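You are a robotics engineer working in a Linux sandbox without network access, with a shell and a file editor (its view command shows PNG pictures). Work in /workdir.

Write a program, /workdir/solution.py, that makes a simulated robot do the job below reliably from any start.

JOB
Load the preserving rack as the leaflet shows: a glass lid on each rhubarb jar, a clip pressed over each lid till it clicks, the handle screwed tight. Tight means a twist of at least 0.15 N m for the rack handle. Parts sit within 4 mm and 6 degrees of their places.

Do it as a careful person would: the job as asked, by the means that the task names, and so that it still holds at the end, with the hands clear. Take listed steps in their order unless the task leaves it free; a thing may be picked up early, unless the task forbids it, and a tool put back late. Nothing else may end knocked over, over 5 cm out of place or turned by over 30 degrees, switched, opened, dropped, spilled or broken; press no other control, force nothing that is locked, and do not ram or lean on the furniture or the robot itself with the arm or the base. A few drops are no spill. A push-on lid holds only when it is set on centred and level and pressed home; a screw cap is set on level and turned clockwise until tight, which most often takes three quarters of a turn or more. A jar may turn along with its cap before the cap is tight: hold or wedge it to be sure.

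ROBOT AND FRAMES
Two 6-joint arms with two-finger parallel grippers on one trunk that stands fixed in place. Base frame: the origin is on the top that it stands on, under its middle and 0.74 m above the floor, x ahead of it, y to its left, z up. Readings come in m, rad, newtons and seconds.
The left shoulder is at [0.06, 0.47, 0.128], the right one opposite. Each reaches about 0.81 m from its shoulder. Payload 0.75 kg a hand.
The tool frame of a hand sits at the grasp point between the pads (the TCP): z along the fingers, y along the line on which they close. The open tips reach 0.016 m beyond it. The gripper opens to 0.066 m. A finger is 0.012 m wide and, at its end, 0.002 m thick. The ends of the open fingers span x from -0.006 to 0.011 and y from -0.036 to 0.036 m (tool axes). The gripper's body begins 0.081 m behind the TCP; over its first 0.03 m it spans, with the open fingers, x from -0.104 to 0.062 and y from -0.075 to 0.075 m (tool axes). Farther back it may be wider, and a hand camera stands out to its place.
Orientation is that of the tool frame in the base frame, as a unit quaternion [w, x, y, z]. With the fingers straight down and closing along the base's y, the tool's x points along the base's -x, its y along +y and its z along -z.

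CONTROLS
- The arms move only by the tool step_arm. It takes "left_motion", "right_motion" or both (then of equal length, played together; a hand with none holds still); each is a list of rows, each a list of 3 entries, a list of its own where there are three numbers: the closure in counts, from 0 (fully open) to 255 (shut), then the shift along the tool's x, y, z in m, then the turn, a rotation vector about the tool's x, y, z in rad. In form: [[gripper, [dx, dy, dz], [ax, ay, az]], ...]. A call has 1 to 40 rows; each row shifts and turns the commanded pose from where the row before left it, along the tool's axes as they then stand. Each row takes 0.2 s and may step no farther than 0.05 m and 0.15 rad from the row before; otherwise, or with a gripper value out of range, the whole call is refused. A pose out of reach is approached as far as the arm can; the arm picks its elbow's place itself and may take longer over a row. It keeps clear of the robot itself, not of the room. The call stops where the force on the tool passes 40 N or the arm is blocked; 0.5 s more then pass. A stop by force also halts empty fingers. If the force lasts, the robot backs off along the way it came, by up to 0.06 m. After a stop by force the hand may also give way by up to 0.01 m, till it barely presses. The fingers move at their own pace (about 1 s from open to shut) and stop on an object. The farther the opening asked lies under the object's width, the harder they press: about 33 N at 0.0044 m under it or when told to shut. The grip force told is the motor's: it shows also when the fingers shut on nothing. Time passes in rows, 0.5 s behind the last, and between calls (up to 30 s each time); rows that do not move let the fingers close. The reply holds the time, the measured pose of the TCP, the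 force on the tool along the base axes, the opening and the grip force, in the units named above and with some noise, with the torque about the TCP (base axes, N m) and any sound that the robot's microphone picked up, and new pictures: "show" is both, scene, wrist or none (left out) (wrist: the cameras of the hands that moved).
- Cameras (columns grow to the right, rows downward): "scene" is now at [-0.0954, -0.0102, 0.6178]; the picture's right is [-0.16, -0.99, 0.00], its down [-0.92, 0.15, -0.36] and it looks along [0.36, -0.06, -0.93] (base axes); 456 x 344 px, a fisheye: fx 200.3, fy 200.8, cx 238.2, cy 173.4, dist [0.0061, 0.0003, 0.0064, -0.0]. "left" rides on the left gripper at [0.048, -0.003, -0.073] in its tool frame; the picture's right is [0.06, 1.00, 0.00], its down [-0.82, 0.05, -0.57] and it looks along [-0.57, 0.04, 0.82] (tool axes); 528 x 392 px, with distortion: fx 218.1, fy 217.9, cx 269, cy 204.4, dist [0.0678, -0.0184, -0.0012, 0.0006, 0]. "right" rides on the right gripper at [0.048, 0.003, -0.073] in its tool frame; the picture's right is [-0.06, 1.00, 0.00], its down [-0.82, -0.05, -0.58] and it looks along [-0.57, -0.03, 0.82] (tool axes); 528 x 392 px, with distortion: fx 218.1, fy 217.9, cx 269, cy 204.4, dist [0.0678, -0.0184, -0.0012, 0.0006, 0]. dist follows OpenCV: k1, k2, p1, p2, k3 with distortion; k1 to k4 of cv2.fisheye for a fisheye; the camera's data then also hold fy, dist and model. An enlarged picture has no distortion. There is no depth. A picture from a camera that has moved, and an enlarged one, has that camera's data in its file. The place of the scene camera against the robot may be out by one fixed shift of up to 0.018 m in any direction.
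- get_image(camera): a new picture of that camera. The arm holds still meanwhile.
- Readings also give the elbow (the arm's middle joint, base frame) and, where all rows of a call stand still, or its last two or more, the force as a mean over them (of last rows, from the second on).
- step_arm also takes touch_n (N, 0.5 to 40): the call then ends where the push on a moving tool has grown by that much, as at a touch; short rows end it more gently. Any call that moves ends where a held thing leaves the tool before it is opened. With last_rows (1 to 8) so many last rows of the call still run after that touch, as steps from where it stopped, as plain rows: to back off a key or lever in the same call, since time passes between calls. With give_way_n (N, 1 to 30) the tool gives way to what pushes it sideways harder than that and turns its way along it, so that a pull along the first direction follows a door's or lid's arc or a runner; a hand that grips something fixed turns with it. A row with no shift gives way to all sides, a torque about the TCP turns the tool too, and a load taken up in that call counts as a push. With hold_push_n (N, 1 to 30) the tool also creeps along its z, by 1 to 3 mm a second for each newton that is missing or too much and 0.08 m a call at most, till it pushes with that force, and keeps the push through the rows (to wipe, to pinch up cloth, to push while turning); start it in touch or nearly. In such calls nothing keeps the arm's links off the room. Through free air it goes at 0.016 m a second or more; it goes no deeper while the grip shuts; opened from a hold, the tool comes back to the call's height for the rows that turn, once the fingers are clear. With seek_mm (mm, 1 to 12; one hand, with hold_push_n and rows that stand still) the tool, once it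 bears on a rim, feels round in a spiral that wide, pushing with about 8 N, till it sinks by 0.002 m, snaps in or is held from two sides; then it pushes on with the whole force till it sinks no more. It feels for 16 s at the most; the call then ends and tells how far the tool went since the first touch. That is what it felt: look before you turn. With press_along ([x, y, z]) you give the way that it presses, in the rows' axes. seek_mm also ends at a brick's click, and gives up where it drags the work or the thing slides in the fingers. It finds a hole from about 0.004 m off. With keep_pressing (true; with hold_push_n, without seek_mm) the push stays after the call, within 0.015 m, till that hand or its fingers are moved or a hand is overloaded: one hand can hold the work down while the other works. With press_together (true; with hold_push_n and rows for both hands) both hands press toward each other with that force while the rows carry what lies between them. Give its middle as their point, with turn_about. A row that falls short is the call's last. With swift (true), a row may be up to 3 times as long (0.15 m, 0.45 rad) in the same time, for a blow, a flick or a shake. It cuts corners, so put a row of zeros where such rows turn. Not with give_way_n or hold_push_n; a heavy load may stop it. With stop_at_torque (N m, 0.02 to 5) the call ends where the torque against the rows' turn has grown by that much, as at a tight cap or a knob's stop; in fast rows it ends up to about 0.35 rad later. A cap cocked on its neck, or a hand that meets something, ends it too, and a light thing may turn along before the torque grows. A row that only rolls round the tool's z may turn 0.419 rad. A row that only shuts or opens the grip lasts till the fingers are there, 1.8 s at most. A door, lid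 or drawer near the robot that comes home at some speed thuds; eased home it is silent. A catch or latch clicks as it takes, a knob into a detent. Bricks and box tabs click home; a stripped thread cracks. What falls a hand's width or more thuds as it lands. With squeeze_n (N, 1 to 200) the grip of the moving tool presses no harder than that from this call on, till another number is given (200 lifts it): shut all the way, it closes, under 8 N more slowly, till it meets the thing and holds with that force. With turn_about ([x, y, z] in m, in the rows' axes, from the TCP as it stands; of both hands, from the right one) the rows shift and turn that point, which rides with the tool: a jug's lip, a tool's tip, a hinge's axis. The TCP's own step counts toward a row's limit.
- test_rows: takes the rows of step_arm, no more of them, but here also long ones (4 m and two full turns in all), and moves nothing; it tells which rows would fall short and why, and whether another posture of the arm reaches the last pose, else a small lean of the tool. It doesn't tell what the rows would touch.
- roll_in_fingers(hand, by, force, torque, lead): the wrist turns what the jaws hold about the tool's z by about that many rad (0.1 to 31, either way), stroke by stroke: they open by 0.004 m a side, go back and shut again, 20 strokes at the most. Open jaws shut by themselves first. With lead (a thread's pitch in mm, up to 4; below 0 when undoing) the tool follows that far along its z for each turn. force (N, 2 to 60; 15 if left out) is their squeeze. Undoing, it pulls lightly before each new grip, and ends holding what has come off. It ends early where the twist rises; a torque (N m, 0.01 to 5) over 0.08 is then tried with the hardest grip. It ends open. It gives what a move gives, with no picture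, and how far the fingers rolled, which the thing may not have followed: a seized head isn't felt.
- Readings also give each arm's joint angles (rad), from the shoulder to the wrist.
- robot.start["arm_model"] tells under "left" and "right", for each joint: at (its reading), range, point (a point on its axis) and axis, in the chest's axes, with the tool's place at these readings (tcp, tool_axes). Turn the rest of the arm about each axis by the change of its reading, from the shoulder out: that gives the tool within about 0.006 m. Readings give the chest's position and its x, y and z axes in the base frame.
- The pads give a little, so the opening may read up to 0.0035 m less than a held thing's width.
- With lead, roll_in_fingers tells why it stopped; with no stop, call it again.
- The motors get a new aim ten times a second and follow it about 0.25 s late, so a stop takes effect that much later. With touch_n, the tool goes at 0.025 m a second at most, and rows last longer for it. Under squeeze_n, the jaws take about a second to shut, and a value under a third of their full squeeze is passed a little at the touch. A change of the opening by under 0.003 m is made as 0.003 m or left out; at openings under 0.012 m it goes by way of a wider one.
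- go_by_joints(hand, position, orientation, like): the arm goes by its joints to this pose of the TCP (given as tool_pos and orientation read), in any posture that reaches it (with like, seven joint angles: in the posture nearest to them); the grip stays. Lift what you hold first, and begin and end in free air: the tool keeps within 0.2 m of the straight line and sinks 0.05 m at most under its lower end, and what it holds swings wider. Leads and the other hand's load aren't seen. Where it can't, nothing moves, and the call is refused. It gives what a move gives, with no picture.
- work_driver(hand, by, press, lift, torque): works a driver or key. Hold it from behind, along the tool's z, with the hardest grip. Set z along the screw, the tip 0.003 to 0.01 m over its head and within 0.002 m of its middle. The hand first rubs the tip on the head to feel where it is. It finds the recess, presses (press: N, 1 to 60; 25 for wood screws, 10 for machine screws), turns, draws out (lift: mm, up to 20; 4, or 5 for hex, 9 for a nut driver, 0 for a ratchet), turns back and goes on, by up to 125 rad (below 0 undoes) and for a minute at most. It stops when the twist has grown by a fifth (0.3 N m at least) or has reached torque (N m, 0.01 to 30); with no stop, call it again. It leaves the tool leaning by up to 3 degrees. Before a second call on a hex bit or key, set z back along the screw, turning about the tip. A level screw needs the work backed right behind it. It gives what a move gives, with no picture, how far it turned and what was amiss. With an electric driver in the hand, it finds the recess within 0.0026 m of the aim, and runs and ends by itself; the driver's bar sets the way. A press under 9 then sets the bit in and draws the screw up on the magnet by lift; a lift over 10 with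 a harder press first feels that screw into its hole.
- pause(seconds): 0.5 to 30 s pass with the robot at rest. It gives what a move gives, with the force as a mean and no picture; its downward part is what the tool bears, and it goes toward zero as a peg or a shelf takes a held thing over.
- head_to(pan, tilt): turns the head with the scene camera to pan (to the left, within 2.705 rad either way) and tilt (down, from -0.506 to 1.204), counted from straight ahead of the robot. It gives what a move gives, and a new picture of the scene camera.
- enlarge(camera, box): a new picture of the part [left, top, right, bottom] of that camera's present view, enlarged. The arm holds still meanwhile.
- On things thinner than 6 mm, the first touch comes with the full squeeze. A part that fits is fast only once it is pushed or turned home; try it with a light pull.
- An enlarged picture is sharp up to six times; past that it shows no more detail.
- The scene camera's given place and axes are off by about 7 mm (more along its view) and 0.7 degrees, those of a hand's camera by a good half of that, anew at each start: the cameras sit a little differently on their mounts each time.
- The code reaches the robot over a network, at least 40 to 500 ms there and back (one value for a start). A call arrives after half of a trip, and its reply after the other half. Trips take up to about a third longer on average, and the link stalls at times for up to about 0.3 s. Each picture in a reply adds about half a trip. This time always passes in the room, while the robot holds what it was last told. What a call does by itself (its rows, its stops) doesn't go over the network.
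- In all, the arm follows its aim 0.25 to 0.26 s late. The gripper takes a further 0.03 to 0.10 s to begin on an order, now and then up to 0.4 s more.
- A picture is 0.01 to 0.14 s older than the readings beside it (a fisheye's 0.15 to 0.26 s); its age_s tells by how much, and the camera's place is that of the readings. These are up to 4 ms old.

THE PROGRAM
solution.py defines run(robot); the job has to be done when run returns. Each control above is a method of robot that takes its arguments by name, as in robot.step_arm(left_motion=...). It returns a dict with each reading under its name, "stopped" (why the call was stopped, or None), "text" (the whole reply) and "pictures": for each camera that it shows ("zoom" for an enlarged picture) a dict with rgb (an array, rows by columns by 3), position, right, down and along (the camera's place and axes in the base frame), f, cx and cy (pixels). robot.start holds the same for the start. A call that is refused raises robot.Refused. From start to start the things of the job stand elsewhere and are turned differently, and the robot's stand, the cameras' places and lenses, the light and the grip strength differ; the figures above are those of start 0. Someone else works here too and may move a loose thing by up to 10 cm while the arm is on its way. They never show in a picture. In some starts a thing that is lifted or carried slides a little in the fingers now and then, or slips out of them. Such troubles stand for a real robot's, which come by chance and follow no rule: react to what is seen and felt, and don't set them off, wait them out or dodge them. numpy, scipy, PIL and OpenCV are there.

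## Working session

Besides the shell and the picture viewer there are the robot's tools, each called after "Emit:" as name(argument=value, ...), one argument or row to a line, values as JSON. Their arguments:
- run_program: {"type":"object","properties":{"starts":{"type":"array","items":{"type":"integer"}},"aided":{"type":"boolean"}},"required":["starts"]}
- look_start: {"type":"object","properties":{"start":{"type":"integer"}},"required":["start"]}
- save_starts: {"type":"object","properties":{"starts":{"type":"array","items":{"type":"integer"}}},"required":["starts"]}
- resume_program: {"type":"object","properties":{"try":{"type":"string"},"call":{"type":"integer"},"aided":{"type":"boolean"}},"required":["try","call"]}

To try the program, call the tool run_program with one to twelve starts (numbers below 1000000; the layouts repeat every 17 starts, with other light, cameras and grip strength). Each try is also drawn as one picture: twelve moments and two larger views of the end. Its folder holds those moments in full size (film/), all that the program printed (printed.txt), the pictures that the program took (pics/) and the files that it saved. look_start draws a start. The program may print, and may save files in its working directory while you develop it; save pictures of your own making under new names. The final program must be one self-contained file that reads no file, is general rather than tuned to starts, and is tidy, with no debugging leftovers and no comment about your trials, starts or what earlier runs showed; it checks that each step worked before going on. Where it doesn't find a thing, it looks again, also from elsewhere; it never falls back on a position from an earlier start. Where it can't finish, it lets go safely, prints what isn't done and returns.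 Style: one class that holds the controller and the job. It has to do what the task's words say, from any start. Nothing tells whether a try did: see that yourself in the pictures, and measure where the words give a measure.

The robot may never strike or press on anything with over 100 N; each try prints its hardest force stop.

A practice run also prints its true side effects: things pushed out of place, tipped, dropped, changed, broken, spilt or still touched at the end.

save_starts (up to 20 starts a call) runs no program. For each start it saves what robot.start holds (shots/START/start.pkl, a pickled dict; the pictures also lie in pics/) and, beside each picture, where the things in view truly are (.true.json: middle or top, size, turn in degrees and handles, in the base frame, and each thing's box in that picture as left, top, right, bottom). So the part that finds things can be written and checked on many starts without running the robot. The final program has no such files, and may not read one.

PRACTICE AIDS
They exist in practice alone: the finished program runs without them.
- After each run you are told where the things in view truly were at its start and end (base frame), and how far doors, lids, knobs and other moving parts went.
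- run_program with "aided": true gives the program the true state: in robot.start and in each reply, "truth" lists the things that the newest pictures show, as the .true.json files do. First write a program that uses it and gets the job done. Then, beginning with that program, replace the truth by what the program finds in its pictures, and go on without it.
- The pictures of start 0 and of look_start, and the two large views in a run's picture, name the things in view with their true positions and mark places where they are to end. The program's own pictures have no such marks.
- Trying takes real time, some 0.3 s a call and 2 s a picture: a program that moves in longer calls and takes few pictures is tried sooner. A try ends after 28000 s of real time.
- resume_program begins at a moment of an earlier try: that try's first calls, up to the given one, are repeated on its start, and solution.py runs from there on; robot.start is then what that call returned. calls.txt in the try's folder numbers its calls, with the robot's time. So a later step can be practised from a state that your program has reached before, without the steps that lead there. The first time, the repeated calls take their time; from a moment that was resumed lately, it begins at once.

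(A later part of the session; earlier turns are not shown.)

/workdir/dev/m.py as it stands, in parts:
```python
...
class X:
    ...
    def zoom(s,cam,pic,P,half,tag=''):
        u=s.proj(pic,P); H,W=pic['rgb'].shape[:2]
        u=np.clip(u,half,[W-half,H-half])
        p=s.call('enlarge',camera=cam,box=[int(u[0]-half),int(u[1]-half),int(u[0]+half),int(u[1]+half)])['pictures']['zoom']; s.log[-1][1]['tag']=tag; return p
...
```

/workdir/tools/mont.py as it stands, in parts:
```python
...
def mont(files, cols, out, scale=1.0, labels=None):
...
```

View /workdir/start0/pics/000_scene.png

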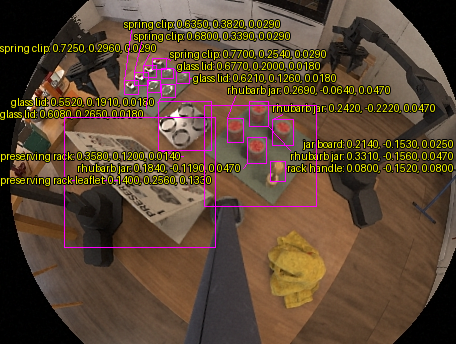

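```bash
cd /workdir; cat /tmp/sv.py; echo ------; cat /tmp/lf.py; echo -----; cat tools/fake.py; echo ------; cat tools/runs.py; echo -----; cat tools/mont.py; ls runs | tail -40; ls runs/020_start19 runs/020_start19/pics
```

```text
from lf import *
from runs import shots
N={'rhubarb jar': JAR, 'glass lid': LID, 'spring clip': CLIP, 'rack handle': HANDLE, 'preserving rack': RACK}
for n in sys.argv[1:]:
    S=shots(f'/workdir/runs/020_start{n}'); T=[t for t in S[0]['truth']]; T=pickle.load(open(f'/workdir/runs/020_start{n}/log.pkl','rb'))[0][2]['truth']
    F={}; t0=time.time()
    for p in S:
        if 'tile' not in p['tag']: continue
        v=make_view(p); v.eye-=[0,0,.018]; x,y=map(float,p['tag'].split()[1:])
        for K,z,step,ang,c in ((JAR,BOARD,.005,[0],6),(LID,BOARD,.005,[0],6),(HANDLE,BOARD,.005,[0],3),(CLIP,BOARD,.005,np.radians([0,45,90,135]),6),(RACK,0,.008,np.radians(np.arange(0,90,10)),2)):
            for q,(P,) in sightings(v,[new_part(K,[x,y,z])],grid(.16,step),ang,count=c): F.setdefault(K.name,[]).append((q,P))
    print('start',n,'%.0fs'%(time.time()-t0))
    for k,f in F.items():
        f.sort(key=lambda x:-x[0]); keep=[]
        for q,P in f:
            if all(norm(P.p-o.p)>.03 for _,o in keep): keep.append((q,P))
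        TT=[t for t in T if N.get(t['name']) is keep[0][1].kind]; o=[]
        for q,P in keep[:len(TT)+2]:
            t=min(TT,key=lambda t:norm(P.p[:2]-t['centre'][:2])); e=(P.p-[*t['centre'][:2],t['foot_top_z'][0]])*1e3
            o.append('%.2f(%.0f,%.0f,%.0f%s)'%(q,*e,';%.0f'%np.degrees(wrap(yaw_of(P.R)-np.radians(t['yaw']),np.pi/(2 if k=='rack' else 1))) if k in('clip','rack') else '') if norm(e)<60 else '%.2f@%.2f,%.2f'%(q,*P.p[:2]))
        print('  ',k,*o)
------
import sys,pickle,json,time; sys.path[:0]=['/tmp','/workdir/tools']
from V import *
from mont import mont
np.set_printoptions(precision=1,suppress=True)
def draw(view, edges, scale=2):
    im = cv2.resize(view.rgb[:, :, ::-1], None, fx=scale, fy=scale, interpolation=cv2.INTER_CUBIC)
    u, _, ok = edge_pixels(view, edges[:, :3], edges[:, 3:6])
    for q, c in zip(u[ok], edges[ok, 6]): cv2.circle(im, tuple(int(z) for z in (q + .5) * scale), 1, [(0, 255, 255), (255, 0, 0), (0, 255, 0)][int(c)], -1)
    return im
if __name__=='__main__':
  ims=[]
  for n in [0,3,4,5,9,10,12,15,16,17,19,20,21,22,24,25,27,28,29,30,31,32]:
    T=json.load(open(f'/workdir/shots/{n}/pics/000_scene.true.json'))['things']; s=pickle.load(open(f'/workdir/shots/{n}/start.pkl','rb'))
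    L=[t for t in T if 'leaflet' in t['name']][0]; v=make_view(s['pictures']['scene'])
    P=new_part(LEAFLET,[*L['centre'][:2],0],np.radians(L['yaw'])); E=visible_edges(v.eye,[P],[])
    g=grid(.03,.004,(-.015,0,.015)); sc=shift_scores(v,E,g,1.5); sh,sp,q=track(v,E,P.p,[.02]*3+[.01,.01,.03],g[sc.argmax()],reaches=(3,2,2,1,1))
    print(n,'%.2f'%sc.max(),sh*1e3,np.degrees(turn_of(sp)),'%.2f'%q)
    if n in(0,9,25,19): ims.append(draw(v,moved(moved(E,-P.p,np.eye(3)),P.p+sh,sp),3)[250:850,50:750])
  mont(ims,2,'/tmp/m.png')
-----
"""kinematic stand-in for the robot, to catch exceptions before a real try"""
import sys,pickle,copy,os,numpy as np
sys.path.insert(0,'/workdir'); import solution as S
from scipy.spatial.transform import Rotation
class Fake:
    Refused=type('R',(Exception,),{})
    def __init__(s,n):
        import json
        s.start=pickle.load(open(f'/workdir/shots/{n}/start.pkl','rb')); s.start['truth']=json.load(open(f'/workdir/shots/{n}/pics/000_scene.true.json'))['things']; s.r=dict(s.start); s.P={}
        for h in('left','right'):
            w,x,y,z=s.r[h+'_orientation']; s.P[h]=(np.array(s.r[h+'_tool_pos']),Rotation.from_quat([x,y,z,w]).as_matrix())
        s.P0=dict(s.P)
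    def reply(s):
        r=dict(s.r); r.update(stopped=None,text='',pictures={})
        for h,(p,R) in s.P.items():
            x,y,z,w=Rotation.from_matrix(R).as_quat(); r[h+'_tool_pos']=p.tolist(); r[h+'_orientation']=[w,x,y,z]
            r[h+'_joint angles']=np.insert(S.joints_for(h,p,R)*([-1,1,1,-1,1,-1] if h=='left' else 1),2,0).tolist()
        return r
    def go_by_joints(s,hand,position,orientation): s.P[hand]=(np.array(position),s.P[hand][1]); return s.reply()
    def step_arm(s,**k):
        for h in s.P:
            for g,d,w in k.get(h+'_motion',[]):
                assert np.linalg.norm(d)<=.05 and np.linalg.norm(w)<=.15
                p,R=s.P[h]; s.P[h]=(p+R@d,R@S.turn(w)); s.r[h+"_opening"]=s.width if g==255 else .066*(1-g/255)
        return s.reply()
    def head_to(s,**k): return s.reply()
    def enlarge(s,camera,box): return dict(text="",stopped=None,pictures={"zoom":s.start["pictures"][camera]})
    def get_image(s,camera):
        pic=dict(s.start['pictures'][camera])
        if camera in s.P:
            p0,R0=s.P0[camera]; p,R=s.P[camera]; M=R@R0.T; pic['position']=p+M@(pic['position']-p0)
            for k in('right','down','along'): pic[k]=M@pic[k]
        return dict(text='',stopped=None,pictures={camera:pic})
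if __name__=='__main__':
    os.makedirs('/tmp/fake',exist_ok=True); os.chdir('/tmp/fake')
    t=S.track
    S.track=lambda *a,**k:(t(*a,**k),(np.zeros(3),np.eye(3),.5))[1]
    F=Fake(sys.argv[1]); F.width=.003; pk=S.RackLoader.pick; jl=S.joint_lag; S.joint_lag=lambda h,q:(np.zeros(6),np.zeros(6))
    def pick(s,arm,part): F.width=part.kind.width; return pk(s,arm,part)
    S.RackLoader.pick=pick; S.run(F)
------
import pickle,glob,numpy as np,cv2,os
from cam import load
def shots(run):
    """pictures of a run with tag, last readings and truth"""
    L=pickle.load(open(run+'/log.pkl','rb')); out=[]; now=None
    F=[f for f in sorted(glob.glob(run+'/pics/*.png'),key=lambda f:int(os.path.basename(f).split('_')[0]) if os.path.basename(f)[0].isdigit() else -1) if os.path.basename(f)[0].isdigit() and not os.path.basename(f).startswith('000_')]
    n=sum(len(l[3]) for l in L); F=F[len(F)-n:] if len(F)>n else F
    for i,(name,k,r,pics) in enumerate(L):
        if 'left_tool_pos' in r: now=r
        for c in pics:
            f=F.pop(0); p=load(f); p.update(tag=k.get('tag',''),cam=k.get('camera',c),now=now,truth=r.get('truth'),file=f,zoom=c=='zoom',call=i+1); out.append(p)
    return out
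-----
import sys, cv2, numpy as np
def mont(files, cols, out, scale=1.0, labels=None):
    ims=[]
    for i,f in enumerate(files):
        im=cv2.imread(f) if isinstance(f,str) else f
        if scale!=1: im=cv2.resize(im,None,fx=scale,fy=scale,interpolation=cv2.INTER_CUBIC if scale>1 else cv2.INTER_AREA)
        im=im.copy()
        t=labels[i] if labels else (f[-28:] if isinstance(f,str) else str(i))
        cv2.putText(im,t,(3,12),cv2.FONT_HERSHEY_SIMPLEX,0.4,(0,255,255),1)
        ims.append(im)
    h=max(i.shape[0] for i in ims); w=max(i.shape[1] for i in ims)
    rows=(len(ims)+cols-1)//cols
    M=np.zeros((rows*h,cols*w,3),np.uint8)
    for k,i in enumerate(ims):
        M[k//cols*h:k//cols*h+i.shape[0],k%cols*w:k%cols*w+i.shape[1]]=i
    cv2.imwrite(out,M)
if __name__=='__main__':
    mont(sys.argv[4:],int(sys.argv[2]),sys.argv[1],float(sys.argv[3]))
004_start28
005_start28
006_start28
007_start31
008_start31
009_start31
010_start28
010_start4
011_start0
011_start10
011_start28
011_start3
011_start31
011_start4
012_start28
012_start3
013_start3
014_start28
014_start3
015_start10
015_start28
015_start3
016_start3
017_start3
018_start3
019_start3
020_start12
020_start17
020_start19
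020_start24
020_start25
020_start32
020_start5
020_start9
021_start3
runs/020_start19:
calls.txt
film
film.png
log.pkl
marks.pkl
notes.txt
pics
printed.txt
solution.py

runs/020_start19/pics:
000_left.json
000_left.png
000_right.json
000_right.png
000_scene.json
000_scene.png
002_left.json
002_left.png
004_right.json
004_right.png
008_scene.json
008_scene.png
009_scene.json
009_scene.png
012_left.json
012_left.png
014_left.json
014_left.png
016_left.json
016_left.png
020_left.json
020_left.png
021_scene.json
021_scene.png
024_scene.json
024_scene.png
028_left.json
028_left.png
031_scene.json
031_scene.png
032_zoom.json
032_zoom.png
033_zoom.json
033_zoom.png
034_zoom.json
034_zoom.png
035_zoom.json
035_zoom.png
036_zoom.json
036_zoom.png
037_zoom.json
037_zoom.png
038_zoom.json
038_zoom.png
039_zoom.json
039_zoom.png
040_zoom.json
040_zoom.png
```

View /workdir/runs/020_start19/film.png

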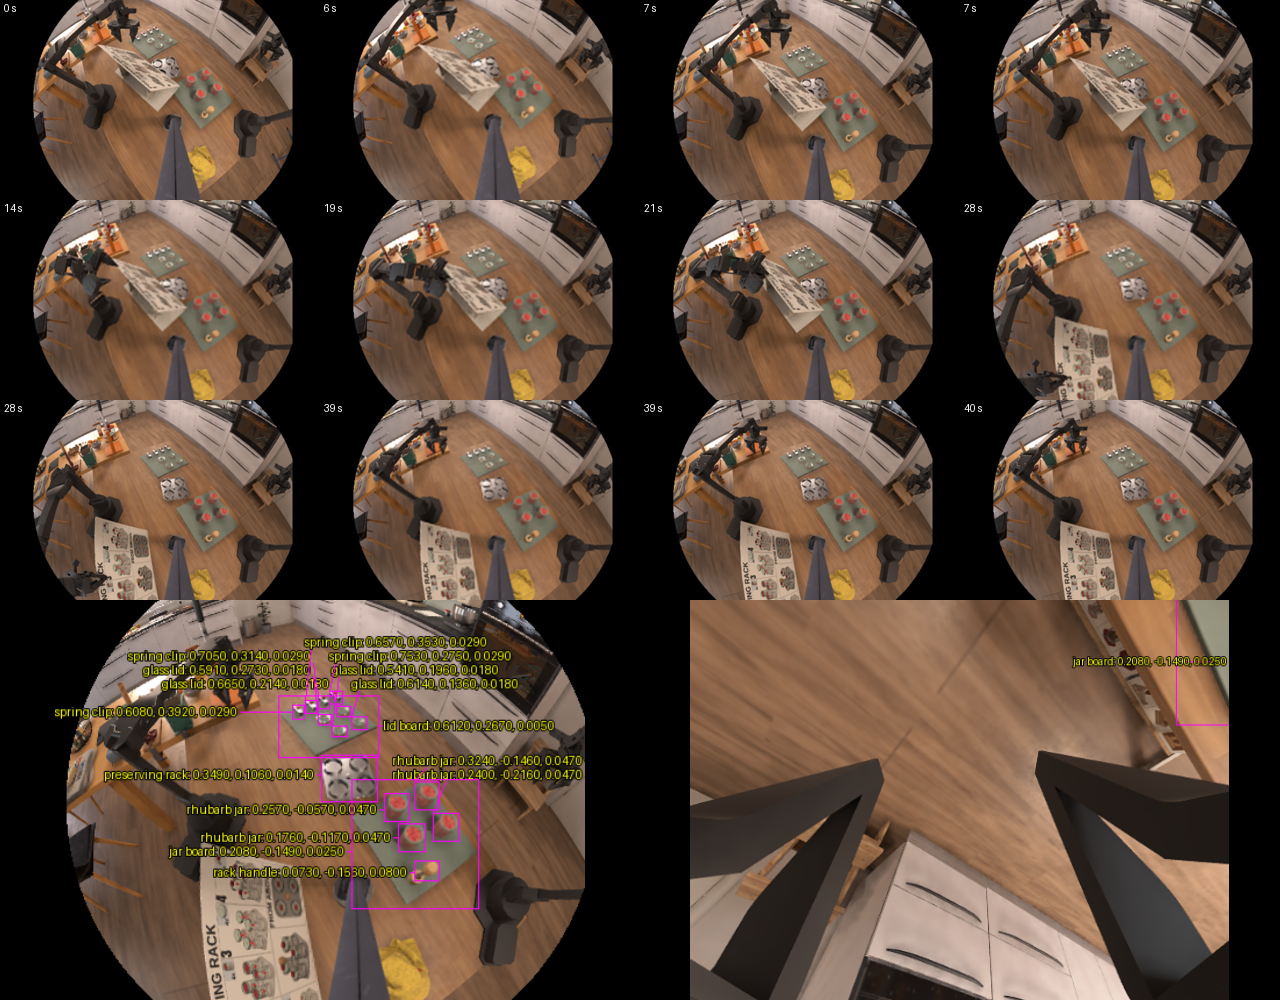

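```bash
cd /workdir; ls view dev pics | head -60; cat runs/020_start19/notes.txt | cut -c1-260 | head -50; cat shots/19/pics/000_scene.true.json | head -c 3000
```

```text
dev:
base.py
e1.py
e2.py
e3.py
e4.py
e5.py
e6.py
e7.py
m.py
src_015
v.py

pics:

view:
a.png
b.png
c.png
2 lens True [-3.9  1.4  2.1]
4 lens True [-4.6  2.7  2. ]
5   glide [-35.2  -0.4 -31.8] err [-0.4  0.4 -0.1] trim [-0.  -1.3  1.  -2.  -3.7 -0. ] F [ 9.1 -0.1  5.7]
6   glide [ 0.   0.  61.2] err [-0.2  0.2 -1. ] trim [-0.8  1.9 -5.6 -0.   3.7 -0.8] F [-7.   6.2 -8.9]
8 leaflet 0.43155598574593124 [254.1 221.7  32. ] {'name': 'preserving rack leaflet', 'centre': [0.225, 0.237, 0.148], 'size': [0.42, 0.193, 0.265], 'yaw': 59.0, 'tilt': 10, 'foot_top_z': [0.0, 0.295]}
9   glide [ -75.7 -170.8   -5. ] err [ 0.1 -0.2  0.5] trim [ 1.2 -1.5  1.8 -1.  -1.1 -1.6] F [-0.6 -5.9  4.3]
11   glide [ 21.2  15.2 -30.9] err [-0.4  0.  -0. ] trim [ 6.7  0.1 -0.  -4.7 -3.8  3.6] F [-3.6 -4.6  6.5]
13   glide [ 28.6  14.1 -47. ] err [ 0.1 -0.7  0.5] trim [ 3.4 -3.3  3.9  0.3 -4.5  4.3] F [-3.3  2.5  5.2]
15 leaflet grip 0.0029
16   glide [-1.7 -0.5 34.9] err [-0.4 -1.7 -3.6] trim [ 9.9 -5.2 -4.5  2.7 -3.3  2.2] F [ -0.5   3.7 -10. ]
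18 [{'name': 'preserving rack leaflet', 'centre': [0.213, 0.243, 0.176], 'size': [0.42, 0.193, 0.265], 'yaw': 56.0, 'tilt': 8, 'foot_top_z': [0.025, 0.326]}]
19   glide [ 348.1 -211.4    4.4] err [ 0.4 -0.4 -3.6] trim [ 1.1 -4.1 -6.8  2.6  3.1 -2.2] F [ 11.1   5.9 -10.6]
20 [{'name': 'preserving rack leaflet', 'centre': [-0.209, 0.151, 0.168], 'size': [0.42, 0.193, 0.265], 'yaw': 27.0, 'tilt': 3, 'foot_top_z': [0.023, 0.313]}]
21   glide [ -0.4   0.4 -36.4] err [ 0.7 -0.3  1.6] trim [ 1.7 -0.5  4.1 -0.3 -0.5  5.8] F [-11.   -5.3   4.4]
23   glide [ -6.  -34.8  61.9] err [ 0.8  0.6 -0.6] trim [-0.  -0.7 -2.9 -0.8  4.8  1.1] F [11.9  4.2 -9.3]
24 [{'name': 'preserving rack leaflet', 'centre': [-0.211, 0.147, 0.133], 'size': [0.42, 0.193, 0.265], 'yaw': 28.0, 'tilt': 0, 'foot_top_z': [0.0, 0.265]}]
25   glide [612.4 258.3 -74.4] err [-0.9 -0.9 -0.9] trim [ 2.9 -1.7 -2.6  2.  -3.   0.5] F [ 0.1 -0.1  5. ]
27 TEXT 2.02 times; it has an f, cx and cy of its own
28 TEXT 2.27 times; it has an f, cx and cy of its own
29 TEXT 2.25 times; it has an f, cx and cy of its own
30 TEXT 2.76 times; it has an f, cx and cy of its own
31 TEXT 3.25 times; it has an f, cx and cy of its own
32 TEXT 3.00 times; it has an f, cx and cy of its own
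33 TEXT 3.02 times; it has an f, cx and cy of its own
34 TEXT 3.98 times; it has an f, cx and cy of its own
35 TEXT 3.77 times; it has an f, cx and cy of its own
{"time_s": 0.0, "things": [{"name": "preserving rack", "centre": [0.349, 0.106, 0.014], "size": [0.166, 0.166, 0.027], "yaw": 28.0, "tilt": 0, "foot_top_z": [0.0, 0.027], "box": [213, 97, 265, 136]}, {"name": "rhubarb jar", "centre": [0.176, -0.117, 0.047], "size": [0.056, 0.056, 0.075], "yaw": 57.0, "tilt": 0, "foot_top_z": [0.009, 0.084], "box": [286, 151, 308, 177]}, {"name": "glass lid", "centre": [0.614, 0.136, 0.018], "size": [0.056, 0.056, 0.018], "yaw": 51.0, "tilt": 0, "foot_top_z": [0.009, 0.027], "box": [237, 66, 250, 76]}, {"name": "rhubarb jar", "centre": [0.257, -0.057, 0.047], "size": [0.056, 0.056, 0.075], "yaw": 25.0, "tilt": 0, "foot_top_z": [0.009, 0.084], "box": [271, 126, 292, 151]}, {"name": "glass lid", "centre": [0.665, 0.214, 0.018], "size": [0.056, 0.056, 0.018], "yaw": 51.0, "tilt": 0, "foot_top_z": [0.009, 0.027], "box": [223, 58, 235, 67]}, {"name": "rhubarb jar", "centre": [0.24, -0.216, 0.047], "size": [0.056, 0.056, 0.075], "yaw": 70.0, "tilt": 0, "foot_top_z": [0.009, 0.084], "box": [313, 141, 336, 165]}, {"name": "glass lid", "centre": [0.541, 0.196, 0.018], "size": [0.056, 0.056, 0.018], "yaw": 51.0, "tilt": 0, "foot_top_z": [0.009, 0.027], "box": [220, 73, 234, 84]}, {"name": "rhubarb jar", "centre": [0.324, -0.146, 0.047], "size": [0.056, 0.056, 0.075], "yaw": 37.0, "tilt": 0, "foot_top_z": [0.009, 0.084], "box": [295, 115, 317, 141]}, {"name": "glass lid", "centre": [0.591, 0.273, 0.018], "size": [0.056, 0.056, 0.018], "yaw": 51.0, "tilt": 0, "foot_top_z": [0.009, 0.027], "box": [206, 66, 219, 75]}, {"name": "spring clip", "centre": [0.753, 0.275, 0.029], "size": [0.064, 0.018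, 0.04], "yaw": 55.0, "tilt": 0, "foot_top_z": [0.009, 0.049], "box": [216, 45, 227, 56]}, {"name": "spring clip", "centre": [0.705, 0.314, 0.029], "size": [0.064, 0.018, 0.04], "yaw": 46.0, "tilt": 0, "foot_top_z": [0.009, 0.049], "box": [205, 50, 216, 61]}, {"name": "spring clip", "centre": [0.657, 0.353, 0.029], "size": [0.064, 0.018, 0.04], "yaw": 53.0, "tilt": 0, "foot_top_z": [0.009, 0.049], "box": [195, 55, 207, 66]}, {"name": "spring clip", "centre": [0.608, 0.392, 0.029], "size": [0.064, 0.018, 0.04], "yaw": 48.0, "tilt": 0, "foot_top_z": [0.009, 0.049], "box": [185, 61, 195, 73]}, {"name": "rack handle", "centre": [0.073, -0.156, 0.08], "size": [0.032, 0.032, 0.141], "yaw": 45.0, "tilt": 0, "foot_top_z": [0.009, 0.15], "box": [302, 182, 321, 200]}, {"name": "preserving rack leaflet", "centre": [0.225, 0.237, 0.148], "size": [0.42, 0.193, 0.265], "yaw": 59.0, "tilt": 10, "foot_top_z": [0.0, 0.295], "box": [112, 65, 262, 191]}, {"name": "lid board", "centre": [0.612, 0.267, 0.005], "size": [0.3, 0.29, 0.009], "yaw": 51.0, "tilt": 0, "foot_top_z": [0.0, 0.009], "box": [171, 48, 261, 105]}]}
```

```bash
cd /workdir; for r in 016 019; do echo "== $r"; sed -n '/^def run(robot)/,$p' runs/${r}_start3/solution.py | cut -c1-330; done; grep -v glide runs/019_start3/notes.txt | cut -c1-200 | head -60
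```

```text
== 016
def run(robot):
    s = Dev(robot); s.restore(BLOB); a = s.left; h = s.of(HANDLE)[0]
    try:
        s.say('pick', s.pick(a, h)); s.tell(s.carried(a)); s.say(s.carried(a).R[:, 2] * 100)
        seat = lambda: s.on_rack(UP * STUD_TOP)
        yaws = [y for y in np.radians(np.arange(0, 360, 5))]
        def heading(y):
            R = s.holding_pose(a, seat(), y)[1]; return np.arctan2(-R[0, 1], R[1, 1])
        yaws = [y for y in yaws if abs(wrap(heading(y) - yaw_of(s.rack.R), np.pi / 2)) < 0.05]
        yaw = s.placing_yaw(a, seat(), 0.11, yaws)
        s.travel(a, *s.holding_pose(a, seat() + UP * 0.1, yaw))
        for search, height in ((0.012, 0.05), (0, 0.015), (0, 0.004), (0, 0.004)):
            view = s.hand_view(a); s.tell(s.carried(a)); s.tell(s.rack)
            s.locate_held(a, view); s.locate(a, view, [s.rack] + s.loaded, seat(), search, 0.15)
            s.glide(a, [s.holding_pose(a, seat() + UP * height, yaw)], 0.01)
            s.steer(a, h.grasp[0], seat() + UP * height)
        s.call('enlarge', camera='left', box=[190, 0, 350, 120]); s.tell(s.carried(a)); s.tell(s.rack)
        s.shift(a, UP * 0); s.mark('over')
        s.lower(a, seat()[2] - 0.008); s.say('seated', (s.carried(a).p - seat()) * 1e3); s.hand_view(a); s.tell(h)
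        s.call('enlarge', camera='left', box=[190, 0, 350, 120])
        s.play(a, s.still(a)); s.mark('on')
        s.grip(a, 0.038); s.play(a, s.still(a, 5)); s.hand_view(a); s.tell(h)
        s.grip(a, 0.066); s.play(a, s.still(a, 5)); s.hand_view(a); s.tell(h)
        s.play(a, s.still(a)); s.mark('free')
    finally: s.save()
== 019
def run(robot):
    s = Dev(robot); s.restore(BLOB); a = s.left; h = s.of(HANDLE)[0]; a.jaws = 60
    def roll(angle, **k):
        n = int(np.ceil(abs(angle) / 0.4)); return s.play(a, [[a.jaws, [0, 0, 0], [0, 0, angle / n]]] * n + s.still(a, 2), **k)
    try:
        done = False
        for stroke in range(2):
            s.grip(a, 0.05); roll(-2.6 - s.read_joints(a)[5]); s.grip(a, 0, squeeze_n=200)
            for k in range(26):
                r = roll(0.2); T = s.read_pose(a)[1][:, 2] @ r['left_wrist_torque']; s.say(stroke, 'q5 %.2f' % s.read_joints(a)[5], 'T %.3f' % T, r['left_ft_force'], s.opening(a), r['left_finger_force'], s.pose(a)[0] * 1e3)
                if k % 6 == 0 or abs(T) > 0.11: s.hand_view(a); s.say([(t['yaw'], t['centre']) for t in s.truth if 'handle' in t['name'] or t['name'] == 'preserving rack'])
                if abs(T) > 0.15: done += 1
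                if done > 5: break
            if done > 5: break
        s.grip(a, 0.05); s.hand_view(a); s.tell(h); s.tell(s.rack); s.call('enlarge', camera='left', box=[190, 0, 350, 120])
    finally: s.save()
1 TEXT stops so far: 1, the hardest at 43 N
2 TEXT stops so far: 1, the hardest at 43 N
3 TEXT stops so far: 1, the hardest at 43 N
4 TEXT stops so far: 1, the hardest at 43 N
4 0 q5 -2.40 T -0.057 [-11.3, 4.6, -5.3] 0.0288 32.8 [374.1 113.8 137.9]
5 [(60.0, [0.375, 0.11, 0.014]), (-15.0, [0.375, 0.111, 0.087])]
6 TEXT stops so far: 1, the hardest at 43 N
6 0 q5 -2.20 T -0.051 [-5.4, -1.5, -0.1] 0.0285 33.1 [373.9 113.8 137.8]
7 TEXT stops so far: 1, the hardest at 43 N
7 0 q5 -2.00 T -0.078 [-9.1, 3.1, -2.4] 0.0285 32.6 [373.6 113.6 137.5]
8 TEXT stops so far: 1, the hardest at 43 N
8 0 q5 -1.80 T -0.054 [0.4, -6.2, 0.2] 0.0285 33.0 [373.3 113.7 137.4]
9 TEXT stops so far: 1, the hardest at 43 N
9 0 q5 -1.60 T -0.067 [0.1, -4.0, 0.5] 0.0285 32.5 [373.1 113.9 137.4]
10 TEXT stops so far: 1, the hardest at 43 N
10 0 q5 -1.40 T -0.024 [-3.3, -2.3, -0.2] 0.0285 33.2 [372.9 114.1 137.4]
11 TEXT stops so far: 1, the hardest at 43 N
11 0 q5 -1.20 T -0.052 [-1.8, -3.9, 0.0] 0.0285 32.7 [372.8 114.4 137.3]
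12 [(60.0, [0.375, 0.11, 0.014]), (-83.0, [0.375, 0.11, 0.086])]
13 TEXT stops so far: 1, the hardest at 43 N
13 0 q5 -1.01 T -0.048 [-5.4, -0.8, -0.2] 0.0285 33.2 [372.8 114.8 137.2]
14 TEXT stops so far: 1, the hardest at 43 N
14 0 q5 -0.80 T -0.062 [0.8, -6.3, 3.4] 0.0283 33.1 [372.8 115.1 137.1]
15 TEXT stops so far: 1, the hardest at 43 N
15 0 q5 -0.60 T -0.071 [-5.4, 1.5, 0.0] 0.0283 32.7 [373.  115.4 137.1]
16 TEXT stops so far: 1, the hardest at 43 N
16 0 q5 -0.40 T -0.063 [-7.6, 3.9, 0.3] 0.0283 33.7 [373.1 115.6 137. ]
17 TEXT stops so far: 1, the hardest at 43 N
17 0 q5 -0.20 T -0.040 [-9.0, 5.2, 0.0] 0.0283 32.4 [373.3 115.8 136.8]
18 TEXT stops so far: 1, the hardest at 43 N
18 0 q5 0.00 T -0.089 [1.4, -5.3, 1.3] 0.0283 33.1 [373.5 116.1 136.6]
19 [(60.0, [0.375, 0.11, 0.014]), (-151.0, [0.375, 0.11, 0.086])]
20 TEXT stops so far: 1, the hardest at 43 N
20 0 q5 0.20 T -0.063 [-8.1, 2.4, 0.5] 0.0283 33.0 [373.7 116.2 136.5]
21 TEXT stops so far: 1, the hardest at 43 N
21 0 q5 0.40 T -0.065 [-3.1, -0.5, -0.3] 0.0283 32.8 [373.9 116.3 136.3]
22 TEXT stops so far: 1, the hardest at 43 N
22 0 q5 0.60 T -0.055 [-5.7, 0.8, -0.3] 0.0283 32.9 [373.8 116.3 136.3]
23 TEXT stops so far: 1, the hardest at 43 N
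23 0 q5 0.80 T -0.083 [-10.9, 7.7, -4.0] 0.0283 33.0 [374.  116.3 136.3]
24 TEXT stops so far: 1, the hardest at 43 N
24 0 q5 1.00 T -0.046 [-4.4, 1.1, -0.2] 0.0283 33.2 [374.3 116.3 136.2]
25 TEXT stops so far: 1, the hardest at 43 N
25 0 q5 1.20 T -0.061 [-13.3, 9.4, -7.8] 0.0283 32.9 [374.9 116.2 136.2]
26 [(60.0, [0.375, 0.11, 0.014]), (141.0, [0.375, 0.11, 0.086])]
27 TEXT stops so far: 1, the hardest at 43 N
27 0 q5 1.40 T -0.049 [-10.6, 7.8, -5.6] 0.0283 33.0 [375.  116.2 136.1]
28 TEXT stops so far: 1, the hardest at 43 N
28 0 q5 1.60 T -0.074 [-3.0, -1.1, 0.3] 0.0283 33.0 [375.2 116.1 136. ]
29 TEXT stops so far: 1, the hardest at 43 N
29 0 q5 1.79 T -0.270 [-2.4, -2.6, 0.0] 0.0283 33.1 [375.3 116.  136. ]
30 [(60.0, [0.375, 0.11, 0.014]), (107.0, [0.375, 0.111, 0.086])]
31 TEXT stops so far: 1, the hardest at 43 N
31 0 q5 1.98 T -0.375 [-10.5, 5.9, -6.5] 0.0283 33.2 [375.3 115.7 135.9]
32 [(59.0, [0.375, 0.11, 0.014]), (96.0, [0.375, 0.111, 0.086])]
33 TEXT stops so far: 1, the hardest at 43 N
33 0 q5 2.17 T -0.578 [-1.3, -4.8, -0.6] 0.0288 32.8 [376.9 115.8 135.6]
34 [(59.0, [0.374, 0.11, 0.014]), (92.0, [0.374, 0.111, 0.086])]
35 TEXT stops so far: 1, the hardest at 43 N
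35 0 q5 2.39 T -0.250 [4.5, -9.4, 0.0] 0.0288 33.5 [377.8 115.  135.6]
```

```bash
cd /workdir; cut -c1-220 runs/021_start3/notes.txt | grep -v glide | head -40; ls runs/016_start3; grep -v glide runs/016_start3/notes.txt | cut -c1-200 | head -40
```

```text
1 TEXT stops so far: 1, the hardest at 43 N
2 TEXT stops so far: 1, the hardest at 43 N
3 TEXT stops so far: 1, the hardest at 43 N
4 TEXT stops so far: 1, the hardest at 43 N
5 TEXT stops so far: 1, the hardest at 43 N
6 TEXT stops so far: 1, the hardest at 43 N
7 TEXT stops so far: 1, the hardest at 43 N
8 over (0, 0) mine [ 1.5 -4.   4.4] true [ 2. -3.] foot 0.028 tilt 0 rack [0.375, 0.11] [-6.1, 7.4, -2.8]
9 TEXT stops so far: 1, the hardest at 43 N
10 TEXT stops so far: 1, the hardest at 43 N
11 low mine [ 7.3 -7.6  1.3] true [ 4. -4.] foot 0.024 tilt 1 rack [0.375, 0.11] [6.8, -6.9, 15.4]
12 TEXT the left tool went since the first touch: [0.0009, -0.0058, -0.0084]
12 TEXT stops so far: 1, the hardest at 43 N
13 seek mine [  9.7 -13.3  -7. ] true [ 4. -7.] foot 0.024 tilt 4 rack [0.375, 0.11] [-2.5, 7.8, 8.8]
14 TEXT stops so far: 1, the hardest at 43 N
15 up mine [-6.  -8.9 -5.8] true [-3. -5.] foot 0.025 tilt 3 rack [0.375, 0.11] [-7.7, 9.5, -4.6]
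16 TEXT stops so far: 1, the hardest at 43 N
17 TEXT stops so far: 1, the hardest at 43 N
18 TEXT stops so far: 1, the hardest at 43 N
19 over (5, 0) mine [ 4.8 -1.8  2.2] true [7. 3.] foot 0.032 tilt 3 rack [0.375, 0.11] [-2.1, 2.8, 0.5]
20 TEXT stops so far: 1, the hardest at 43 N
21 TEXT stops so far: 1, the hardest at 43 N
22 low mine [ 4.6 -2.  -5.9] true [6. 3.] foot 0.024 tilt 3 rack [0.375, 0.11] [1.9, -2.1, 3.8]
23 STOPPED stopped in row 6 (left hand): it sank and bears again, or is held from two sides; the commanded pose is now the measured one
23 TEXT the left tool went since the first touch: [0.0067, 0.0074, -0.0132]
23 TEXT stops so far: 1, the hardest at 43 N
23 TEXT stopped in row 6 (left hand): it sank and bears again, or is held from two sides; the commanded pose is now the measured one
24 seek mine [ 16.    3.2 -29.4] true [14. 11.] foot 0.006 tilt 4 rack [0.375, 0.11] [-0.6, 1.4, 0.5]
25 TEXT stops so far: 1, the hardest at 43 N
26 up mine [ 14.    4.4 -18.6] true [13. 12.] foot 0.017 tilt 4 rack [0.375, 0.11] [-0.3, -0.1, -8.0]
27 TEXT stops so far: 1, the hardest at 43 N
28 TEXT stops so far: 1, the hardest at 43 N
29 TEXT stops so far: 1, the hardest at 43 N
30 TEXT stops so far: 1, the hardest at 43 N
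31 TEXT stops so far: 1, the hardest at 43 N
32 TEXT stops so far: 1, the hardest at 43 N
33 TEXT stops so far: 1, the hardest at 43 N
34 over (0, 5) mine [-0.5  2.5  4.2] true [1. 9.] foot 0.04 tilt 5 rack [0.375, 0.11] [-1.0, 0.2, -4.6]
35 TEXT stops so far: 1, the hardest at 43 N
36 TEXT stops so far: 1, the hardest at 43 N
calls.txt
film
film.png
log.pkl
marks.pkl
notes.txt
pics
printed.txt
solution.py
v002_locate_handle.jpg
v004_locate_handle.jpg
v010_held_handle.jpg
v012_held_handle.jpg
v012_locate_rack.jpg
v014_held_handle.jpg
v014_locate_rack.jpg
v020_held_handle.jpg
v020_locate_rack.jpg
v028_held_handle.jpg
v028_locate_rack.jpg
1 TEXT stops so far: 1, the hardest at 43 N
2 locate handle shift [-0.2  0.2 -1.4] turn [-0.2 -0.3 -0.1] q 0.45 skew [ 4.  -0.3 -0. ]
3 TEXT stops so far: 1, the hardest at 43 N
4 locate handle shift [0.1 0.1 1.8] turn [-0.2 -0.2 -0. ] q 0.44 skew [ 3.8 -0.2 -0. ]
5 TEXT stops so far: 1, the hardest at 43 N
6 TEXT stops so far: 1, the hardest at 43 N
7 TEXT stops so far: 1, the hardest at 43 N
8 TEXT stops so far: 1, the hardest at 43 N
8 grip handle 0.0292 [ 0.4  0.3 -1. ] 20.0
9 TEXT stops so far: 1, the hardest at 43 N
10 held handle shift [ 0.7 -0.5 -3. ] turn [ 0.4  1.3 -0.2] q 0.32 skew [ 3.7 -0.1 -0. ]
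10 pick True
10 TRUE rack handle [0.053, -0.128, 0.128] [0.057, 0.198] yaw 36.0 tilt 1 mine [  56.8 -116.7   59.3]
10 [ 0.9 -3.3 99.9]
11 TEXT stops so far: 1, the hardest at 43 N
12 TRUE rack handle [0.378, 0.11, 0.191] [0.12, 0.262] yaw 94.0 tilt 2 mine [377.  117.4 118.5]
12 TRUE preserving rack [0.375, 0.11, 0.014] [0.0, 0.027] yaw 60.0 tilt 0 mine [376.1 116.2  -2. ]
12 held handle shift [-0.1  0.6  0.2] turn [ 0.1 -0.  -0. ] q 0.28 skew [ 3.7 -0.1 -0. ]
12 locate rack shift [-3.2  6.5 -0.7] turn [ 0.6  1.  -1.5] q 0.52 skew [ 3.7 -0.1 -0. ]
13 TEXT stops so far: 1, the hardest at 43 N
14 TRUE rack handle [0.374, 0.115, 0.146] [0.075, 0.217] yaw 94.0 tilt 2 mine [375.3 121.8  73. ]
14 TRUE preserving rack [0.375, 0.11, 0.014] [0.0, 0.027] yaw 60.0 tilt 0 mine [375.1 121.4  -2.8]
14 held handle shift [-0.3 -0.1  0.5] turn [ 0.2  0.1 -0.1] q 0.24 skew [ 3.9 -0.8  0. ]
14 locate rack shift [ 0.5 -0.8 -0.1] turn [0.2 0.1 1.1] q 0.48 skew [ 3.9 -0.8  0. ]
15 TEXT stops so far: 1, the hardest at 43 N
16 TEXT stops so far: 1, the hardest at 43 N
17 TEXT stops so far: 1, the hardest at 43 N
18 TEXT stops so far: 1, the hardest at 43 N
19 TEXT stops so far: 1, the hardest at 43 N
20 TRUE rack handle [0.374, 0.113, 0.11] [0.039, 0.181] yaw 93.0 tilt 1 mine [375.1 120.5  37.3]
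20 TRUE preserving rack [0.375, 0.11, 0.014] [0.0, 0.027] yaw 60.0 tilt 0 mine [375.8 120.2  -2.9]
20 held handle shift [-0.2  0.   0.5] turn [-0.1  0.2  0.1] q 0.21 skew [ 3.9 -0.9  0. ]
20 locate rack shift [ 0.2 -0.2  0.2] turn [0.3 0.7 0.9] q 0.43 skew [ 3.9 -0.9  0. ]
21 TEXT stops so far: 1, the hardest at 43 N
22 TEXT stops so far: 1, the hardest at 43 N
23 TEXT stops so far: 1, the hardest at 43 N
24 TEXT stops so far: 1, the hardest at 43 N
25 TEXT stops so far: 1, the hardest at 43 N
26 TEXT stops so far: 1, the hardest at 43 N
27 TEXT stops so far: 1, the hardest at 43 N
```

```bash
cd /workdir; ls runs/016_start3/pics | tail -32 | grep png; python3 tools/mont.py view/a.png 2 1.3 $(ls runs/016_start3/pics/*zoom.png | tail -2) runs/016_start3/v012_locate_rack.jpg runs/016_start3/v028_held_handle.jpg; python3 - <<'E'
import cv2
im=cv2.imread('/workdir/view/a.png'); print(im.shape)
import glob,sys
sys.path.insert(0,'/workdir/tools')
from mont import mont
z=sorted(glob.glob('/workdir/runs/016_start3/pics/*zoom.png'))[-2:]
a=[cv2.imread(f) for f in z]+[cv2.resize(cv2.imread('/workdir/runs/016_start3/'+f),(528,392),interpolation=cv2.INTER_AREA) for f in ('v012_locate_rack.jpg','v028_held_handle.jpg')]
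mont(a,2,'/workdir/view/a.png')
E
```

```text
553_left.png
555_left.png
561_left.png
564_left.png
566_left.png
572_left.png
580_left.png
584_zoom.png
588_left.png
589_zoom.png
593_left.png
596_left.png
(2038, 2746, 3)
```

View /workdir/view/a.png

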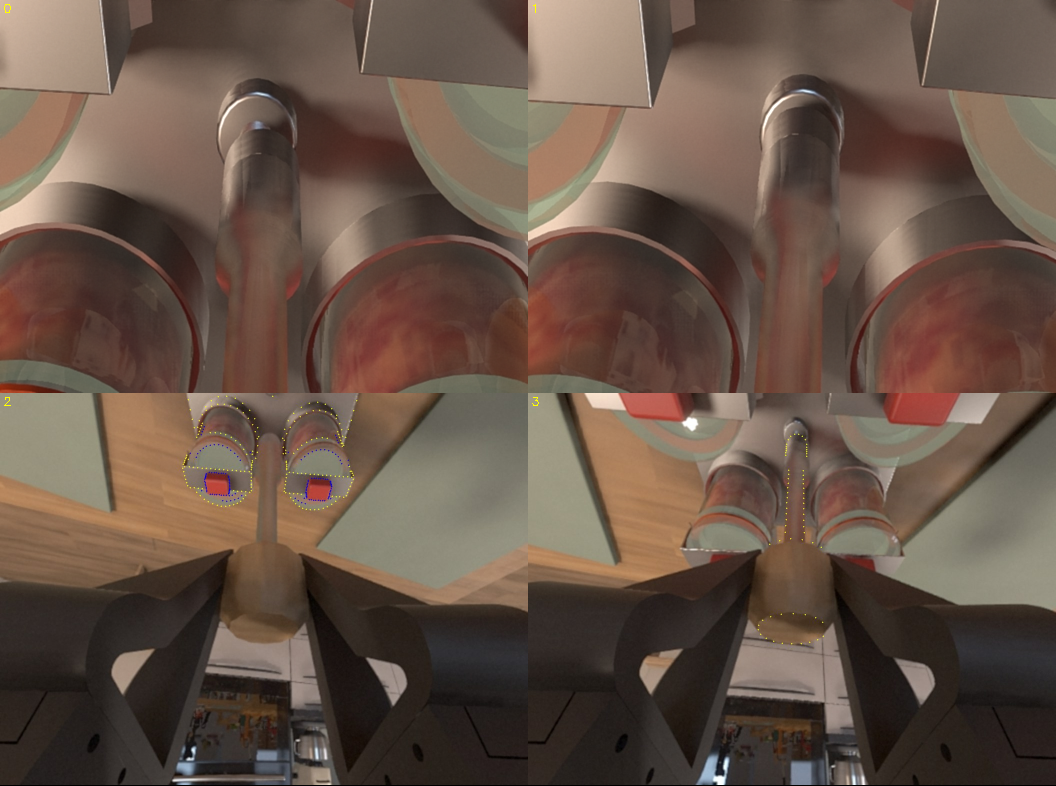

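```bash
cd /workdir; grep -E "seated|in cup|on jar|push|press| clip \[|snap|TRUE" runs/015_start3/notes.txt | grep -v "stops so far" | grep -vE "TRUE preserving" | cut -c1-150 | awk 'NR<=10 || (NR>17 && NR<30) || (NR>37 && NR<72)'; cat runs/015_start3/printed.txt | tail -30 | cut -c1-400
```

```text
39 TRUE rhubarb jar [0.359, 0.172, 0.067] [0.029, 0.105] yaw 38.0 tilt 1 mine [358.7 174.9  30.2]
42 seated [ 1.1 -1.2  2.6]
45 in cup [ 0.2 -1.   2.4]
45 TRUE rhubarb jar [0.359, 0.171, 0.045] [0.007, 0.082] yaw 37.0 tilt 0 mine [358.6 174.5   8.2]
65 TRUE rhubarb jar [0.436, 0.129, 0.066] [0.028, 0.104] yaw 89.0 tilt 1 mine [436.7 133.   28.8]
68 seated [-0.5 -0.6  2.4]
71 in cup [-1.4 -0.2  2.6]
71 TRUE rhubarb jar [0.436, 0.128, 0.045] [0.007, 0.082] yaw 89.0 tilt 0 mine [436.4 132.    7.6]
122 TRUE rhubarb jar [0.315, 0.093, 0.067] [0.029, 0.105] yaw 58.0 tilt 1 mine [314.8  98.3  31.2]
125 seated [-0.7 -1.1  2.3]
195 TRUE rhubarb jar [0.391, 0.048, 0.045] [0.007, 0.082] yaw 87.0 tilt 0 mine [392.5  53.9   9. ]
197 seated [-0.3  0.  -1.3]
200 on jar [-0.   0.2 -2.5]
200 TRUE glass lid [0.391, 0.049, 0.085] [0.076, 0.094] yaw 9.0 tilt 0 mine [392.6  54.2  76. ]
225 TRUE glass lid [0.314, 0.094, 0.097] [0.087, 0.107] yaw 1.0 tilt 1 mine [313.4  98.6  88.5]
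225 TRUE rhubarb jar [0.313, 0.093, 0.045] [0.007, 0.082] yaw 58.0 tilt 0 mine [313.2  98.6   9.9]
227 seated [-0.1  0.5 -0.4]
230 on jar [-0.5  0.7 -3. ]
230 TRUE glass lid [0.313, 0.094, 0.085] [0.076, 0.094] yaw 1.0 tilt 0 mine [313.   99.1  76.3]
251 TRUE glass lid [0.435, 0.128, 0.1] [0.09, 0.109] yaw 30.0 tilt 1 mine [436.8 132.5  89.7]
251 TRUE rhubarb jar [0.436, 0.128, 0.045] [0.007, 0.082] yaw 89.0 tilt 0 mine [436.7 132.8   8.7]
253 seated [ 0.6 -0.1 -2.4]
298 TRUE rhubarb jar [0.391, 0.048, 0.045] [0.007, 0.082] yaw 87.0 tilt 0 mine [392.6  54.7   9.3]
300 seated [ 0.3 -0.3  1.3]
301 TRUE spring clip [0.392, 0.049, 0.09] [0.07, 0.111] yaw 60.0 tilt 1 mine [392.9  54.6  69.1]
301 MARK press0
302 push 8 [ 1.4 -1.6  0.1] [4.2, -5.5, 11.4]
303 TEXT heard: snap
303 push 16 [ 1.6 -1.9 -0.9] [3.6, -3.9, 20.5]
304 push 28 [ 2.5 -2.7 -1.1] [0.9, -1.3, 34.0]
305 TRUE spring clip [0.392, 0.048, 0.088] [0.068, 0.109] yaw 60.0 tilt 1 mine [395.1  52.1  66.7]
309 clip [ 0.3 -0.6  0.2]
309 TRUE spring clip [0.391, 0.05, 0.088] [0.068, 0.108] yaw 59.0 tilt 0 mine [391.8  56.   68.5]
309 TRUE glass lid [0.39, 0.051, 0.085] [0.076, 0.094] yaw 8.0 tilt 0 mine [391.5  56.5  76.3]
358 TRUE spring clip [0.313, 0.094, 0.12] [0.1, 0.141] yaw 60.0 tilt 1 mine [313.2  98.7  99.9]
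358 TRUE rhubarb jar [0.313, 0.093, 0.045] [0.007, 0.082] yaw 58.0 tilt 0 mine [313.6  98.5   9.1]
360 seated [ 0.9 -1.8  2.3]
361 TRUE spring clip [0.313, 0.093, 0.09] [0.07, 0.11] yaw 60.0 tilt 1 mine [313.9  97.5  69.5]
361 MARK press1
362 press [ 1.4 -2.3  1.4] 0.0189
363 press [ 2.  -2.9  1.3] 0.0189
364 press [ 2.5 -3.7  1.2] 0.0189
365 press [ 3.2 -4.3  0.9] 0.0189
366 TEXT heard: snap
366 press [ 3.6 -4.  -0.2] 0.0189
367 press [ 4.  -4.3 -0.1] 0.0189
368 press [ 5.  -5.   0.2] 0.0191
369 TRUE spring clip [0.314, 0.093, 0.088] [0.068, 0.108] yaw 59.0 tilt 0 mine [318.1  94.2  67.4]
373 clip [ 0.1 -1.1  2.2]
373 TRUE spring clip [0.313, 0.094, 0.088] [0.068, 0.108] yaw 58.0 tilt 0 mine [314.1  99.4  68.8]
373 TRUE glass lid [0.313, 0.094, 0.085] [0.076, 0.094] yaw -1.0 tilt 0 mine [314.  100.6  74.6]
423 TRUE spring clip [0.435, 0.128, 0.116] [0.095, 0.137] yaw 59.0 tilt 2 mine [436.1 132.3  97.8]
423 TRUE rhubarb jar [0.436, 0.127, 0.045] [0.007, 0.082] yaw 89.0 tilt 0 mine [435.8 132.8   8.9]
426 seated [ 3.1 -1.8  4. ]
427 TRUE spring clip [0.438, 0.127, 0.089] [0.069, 0.11] yaw 59.0 tilt 0 mine [439.1 131.3  71. ]
427 MARK press2
```

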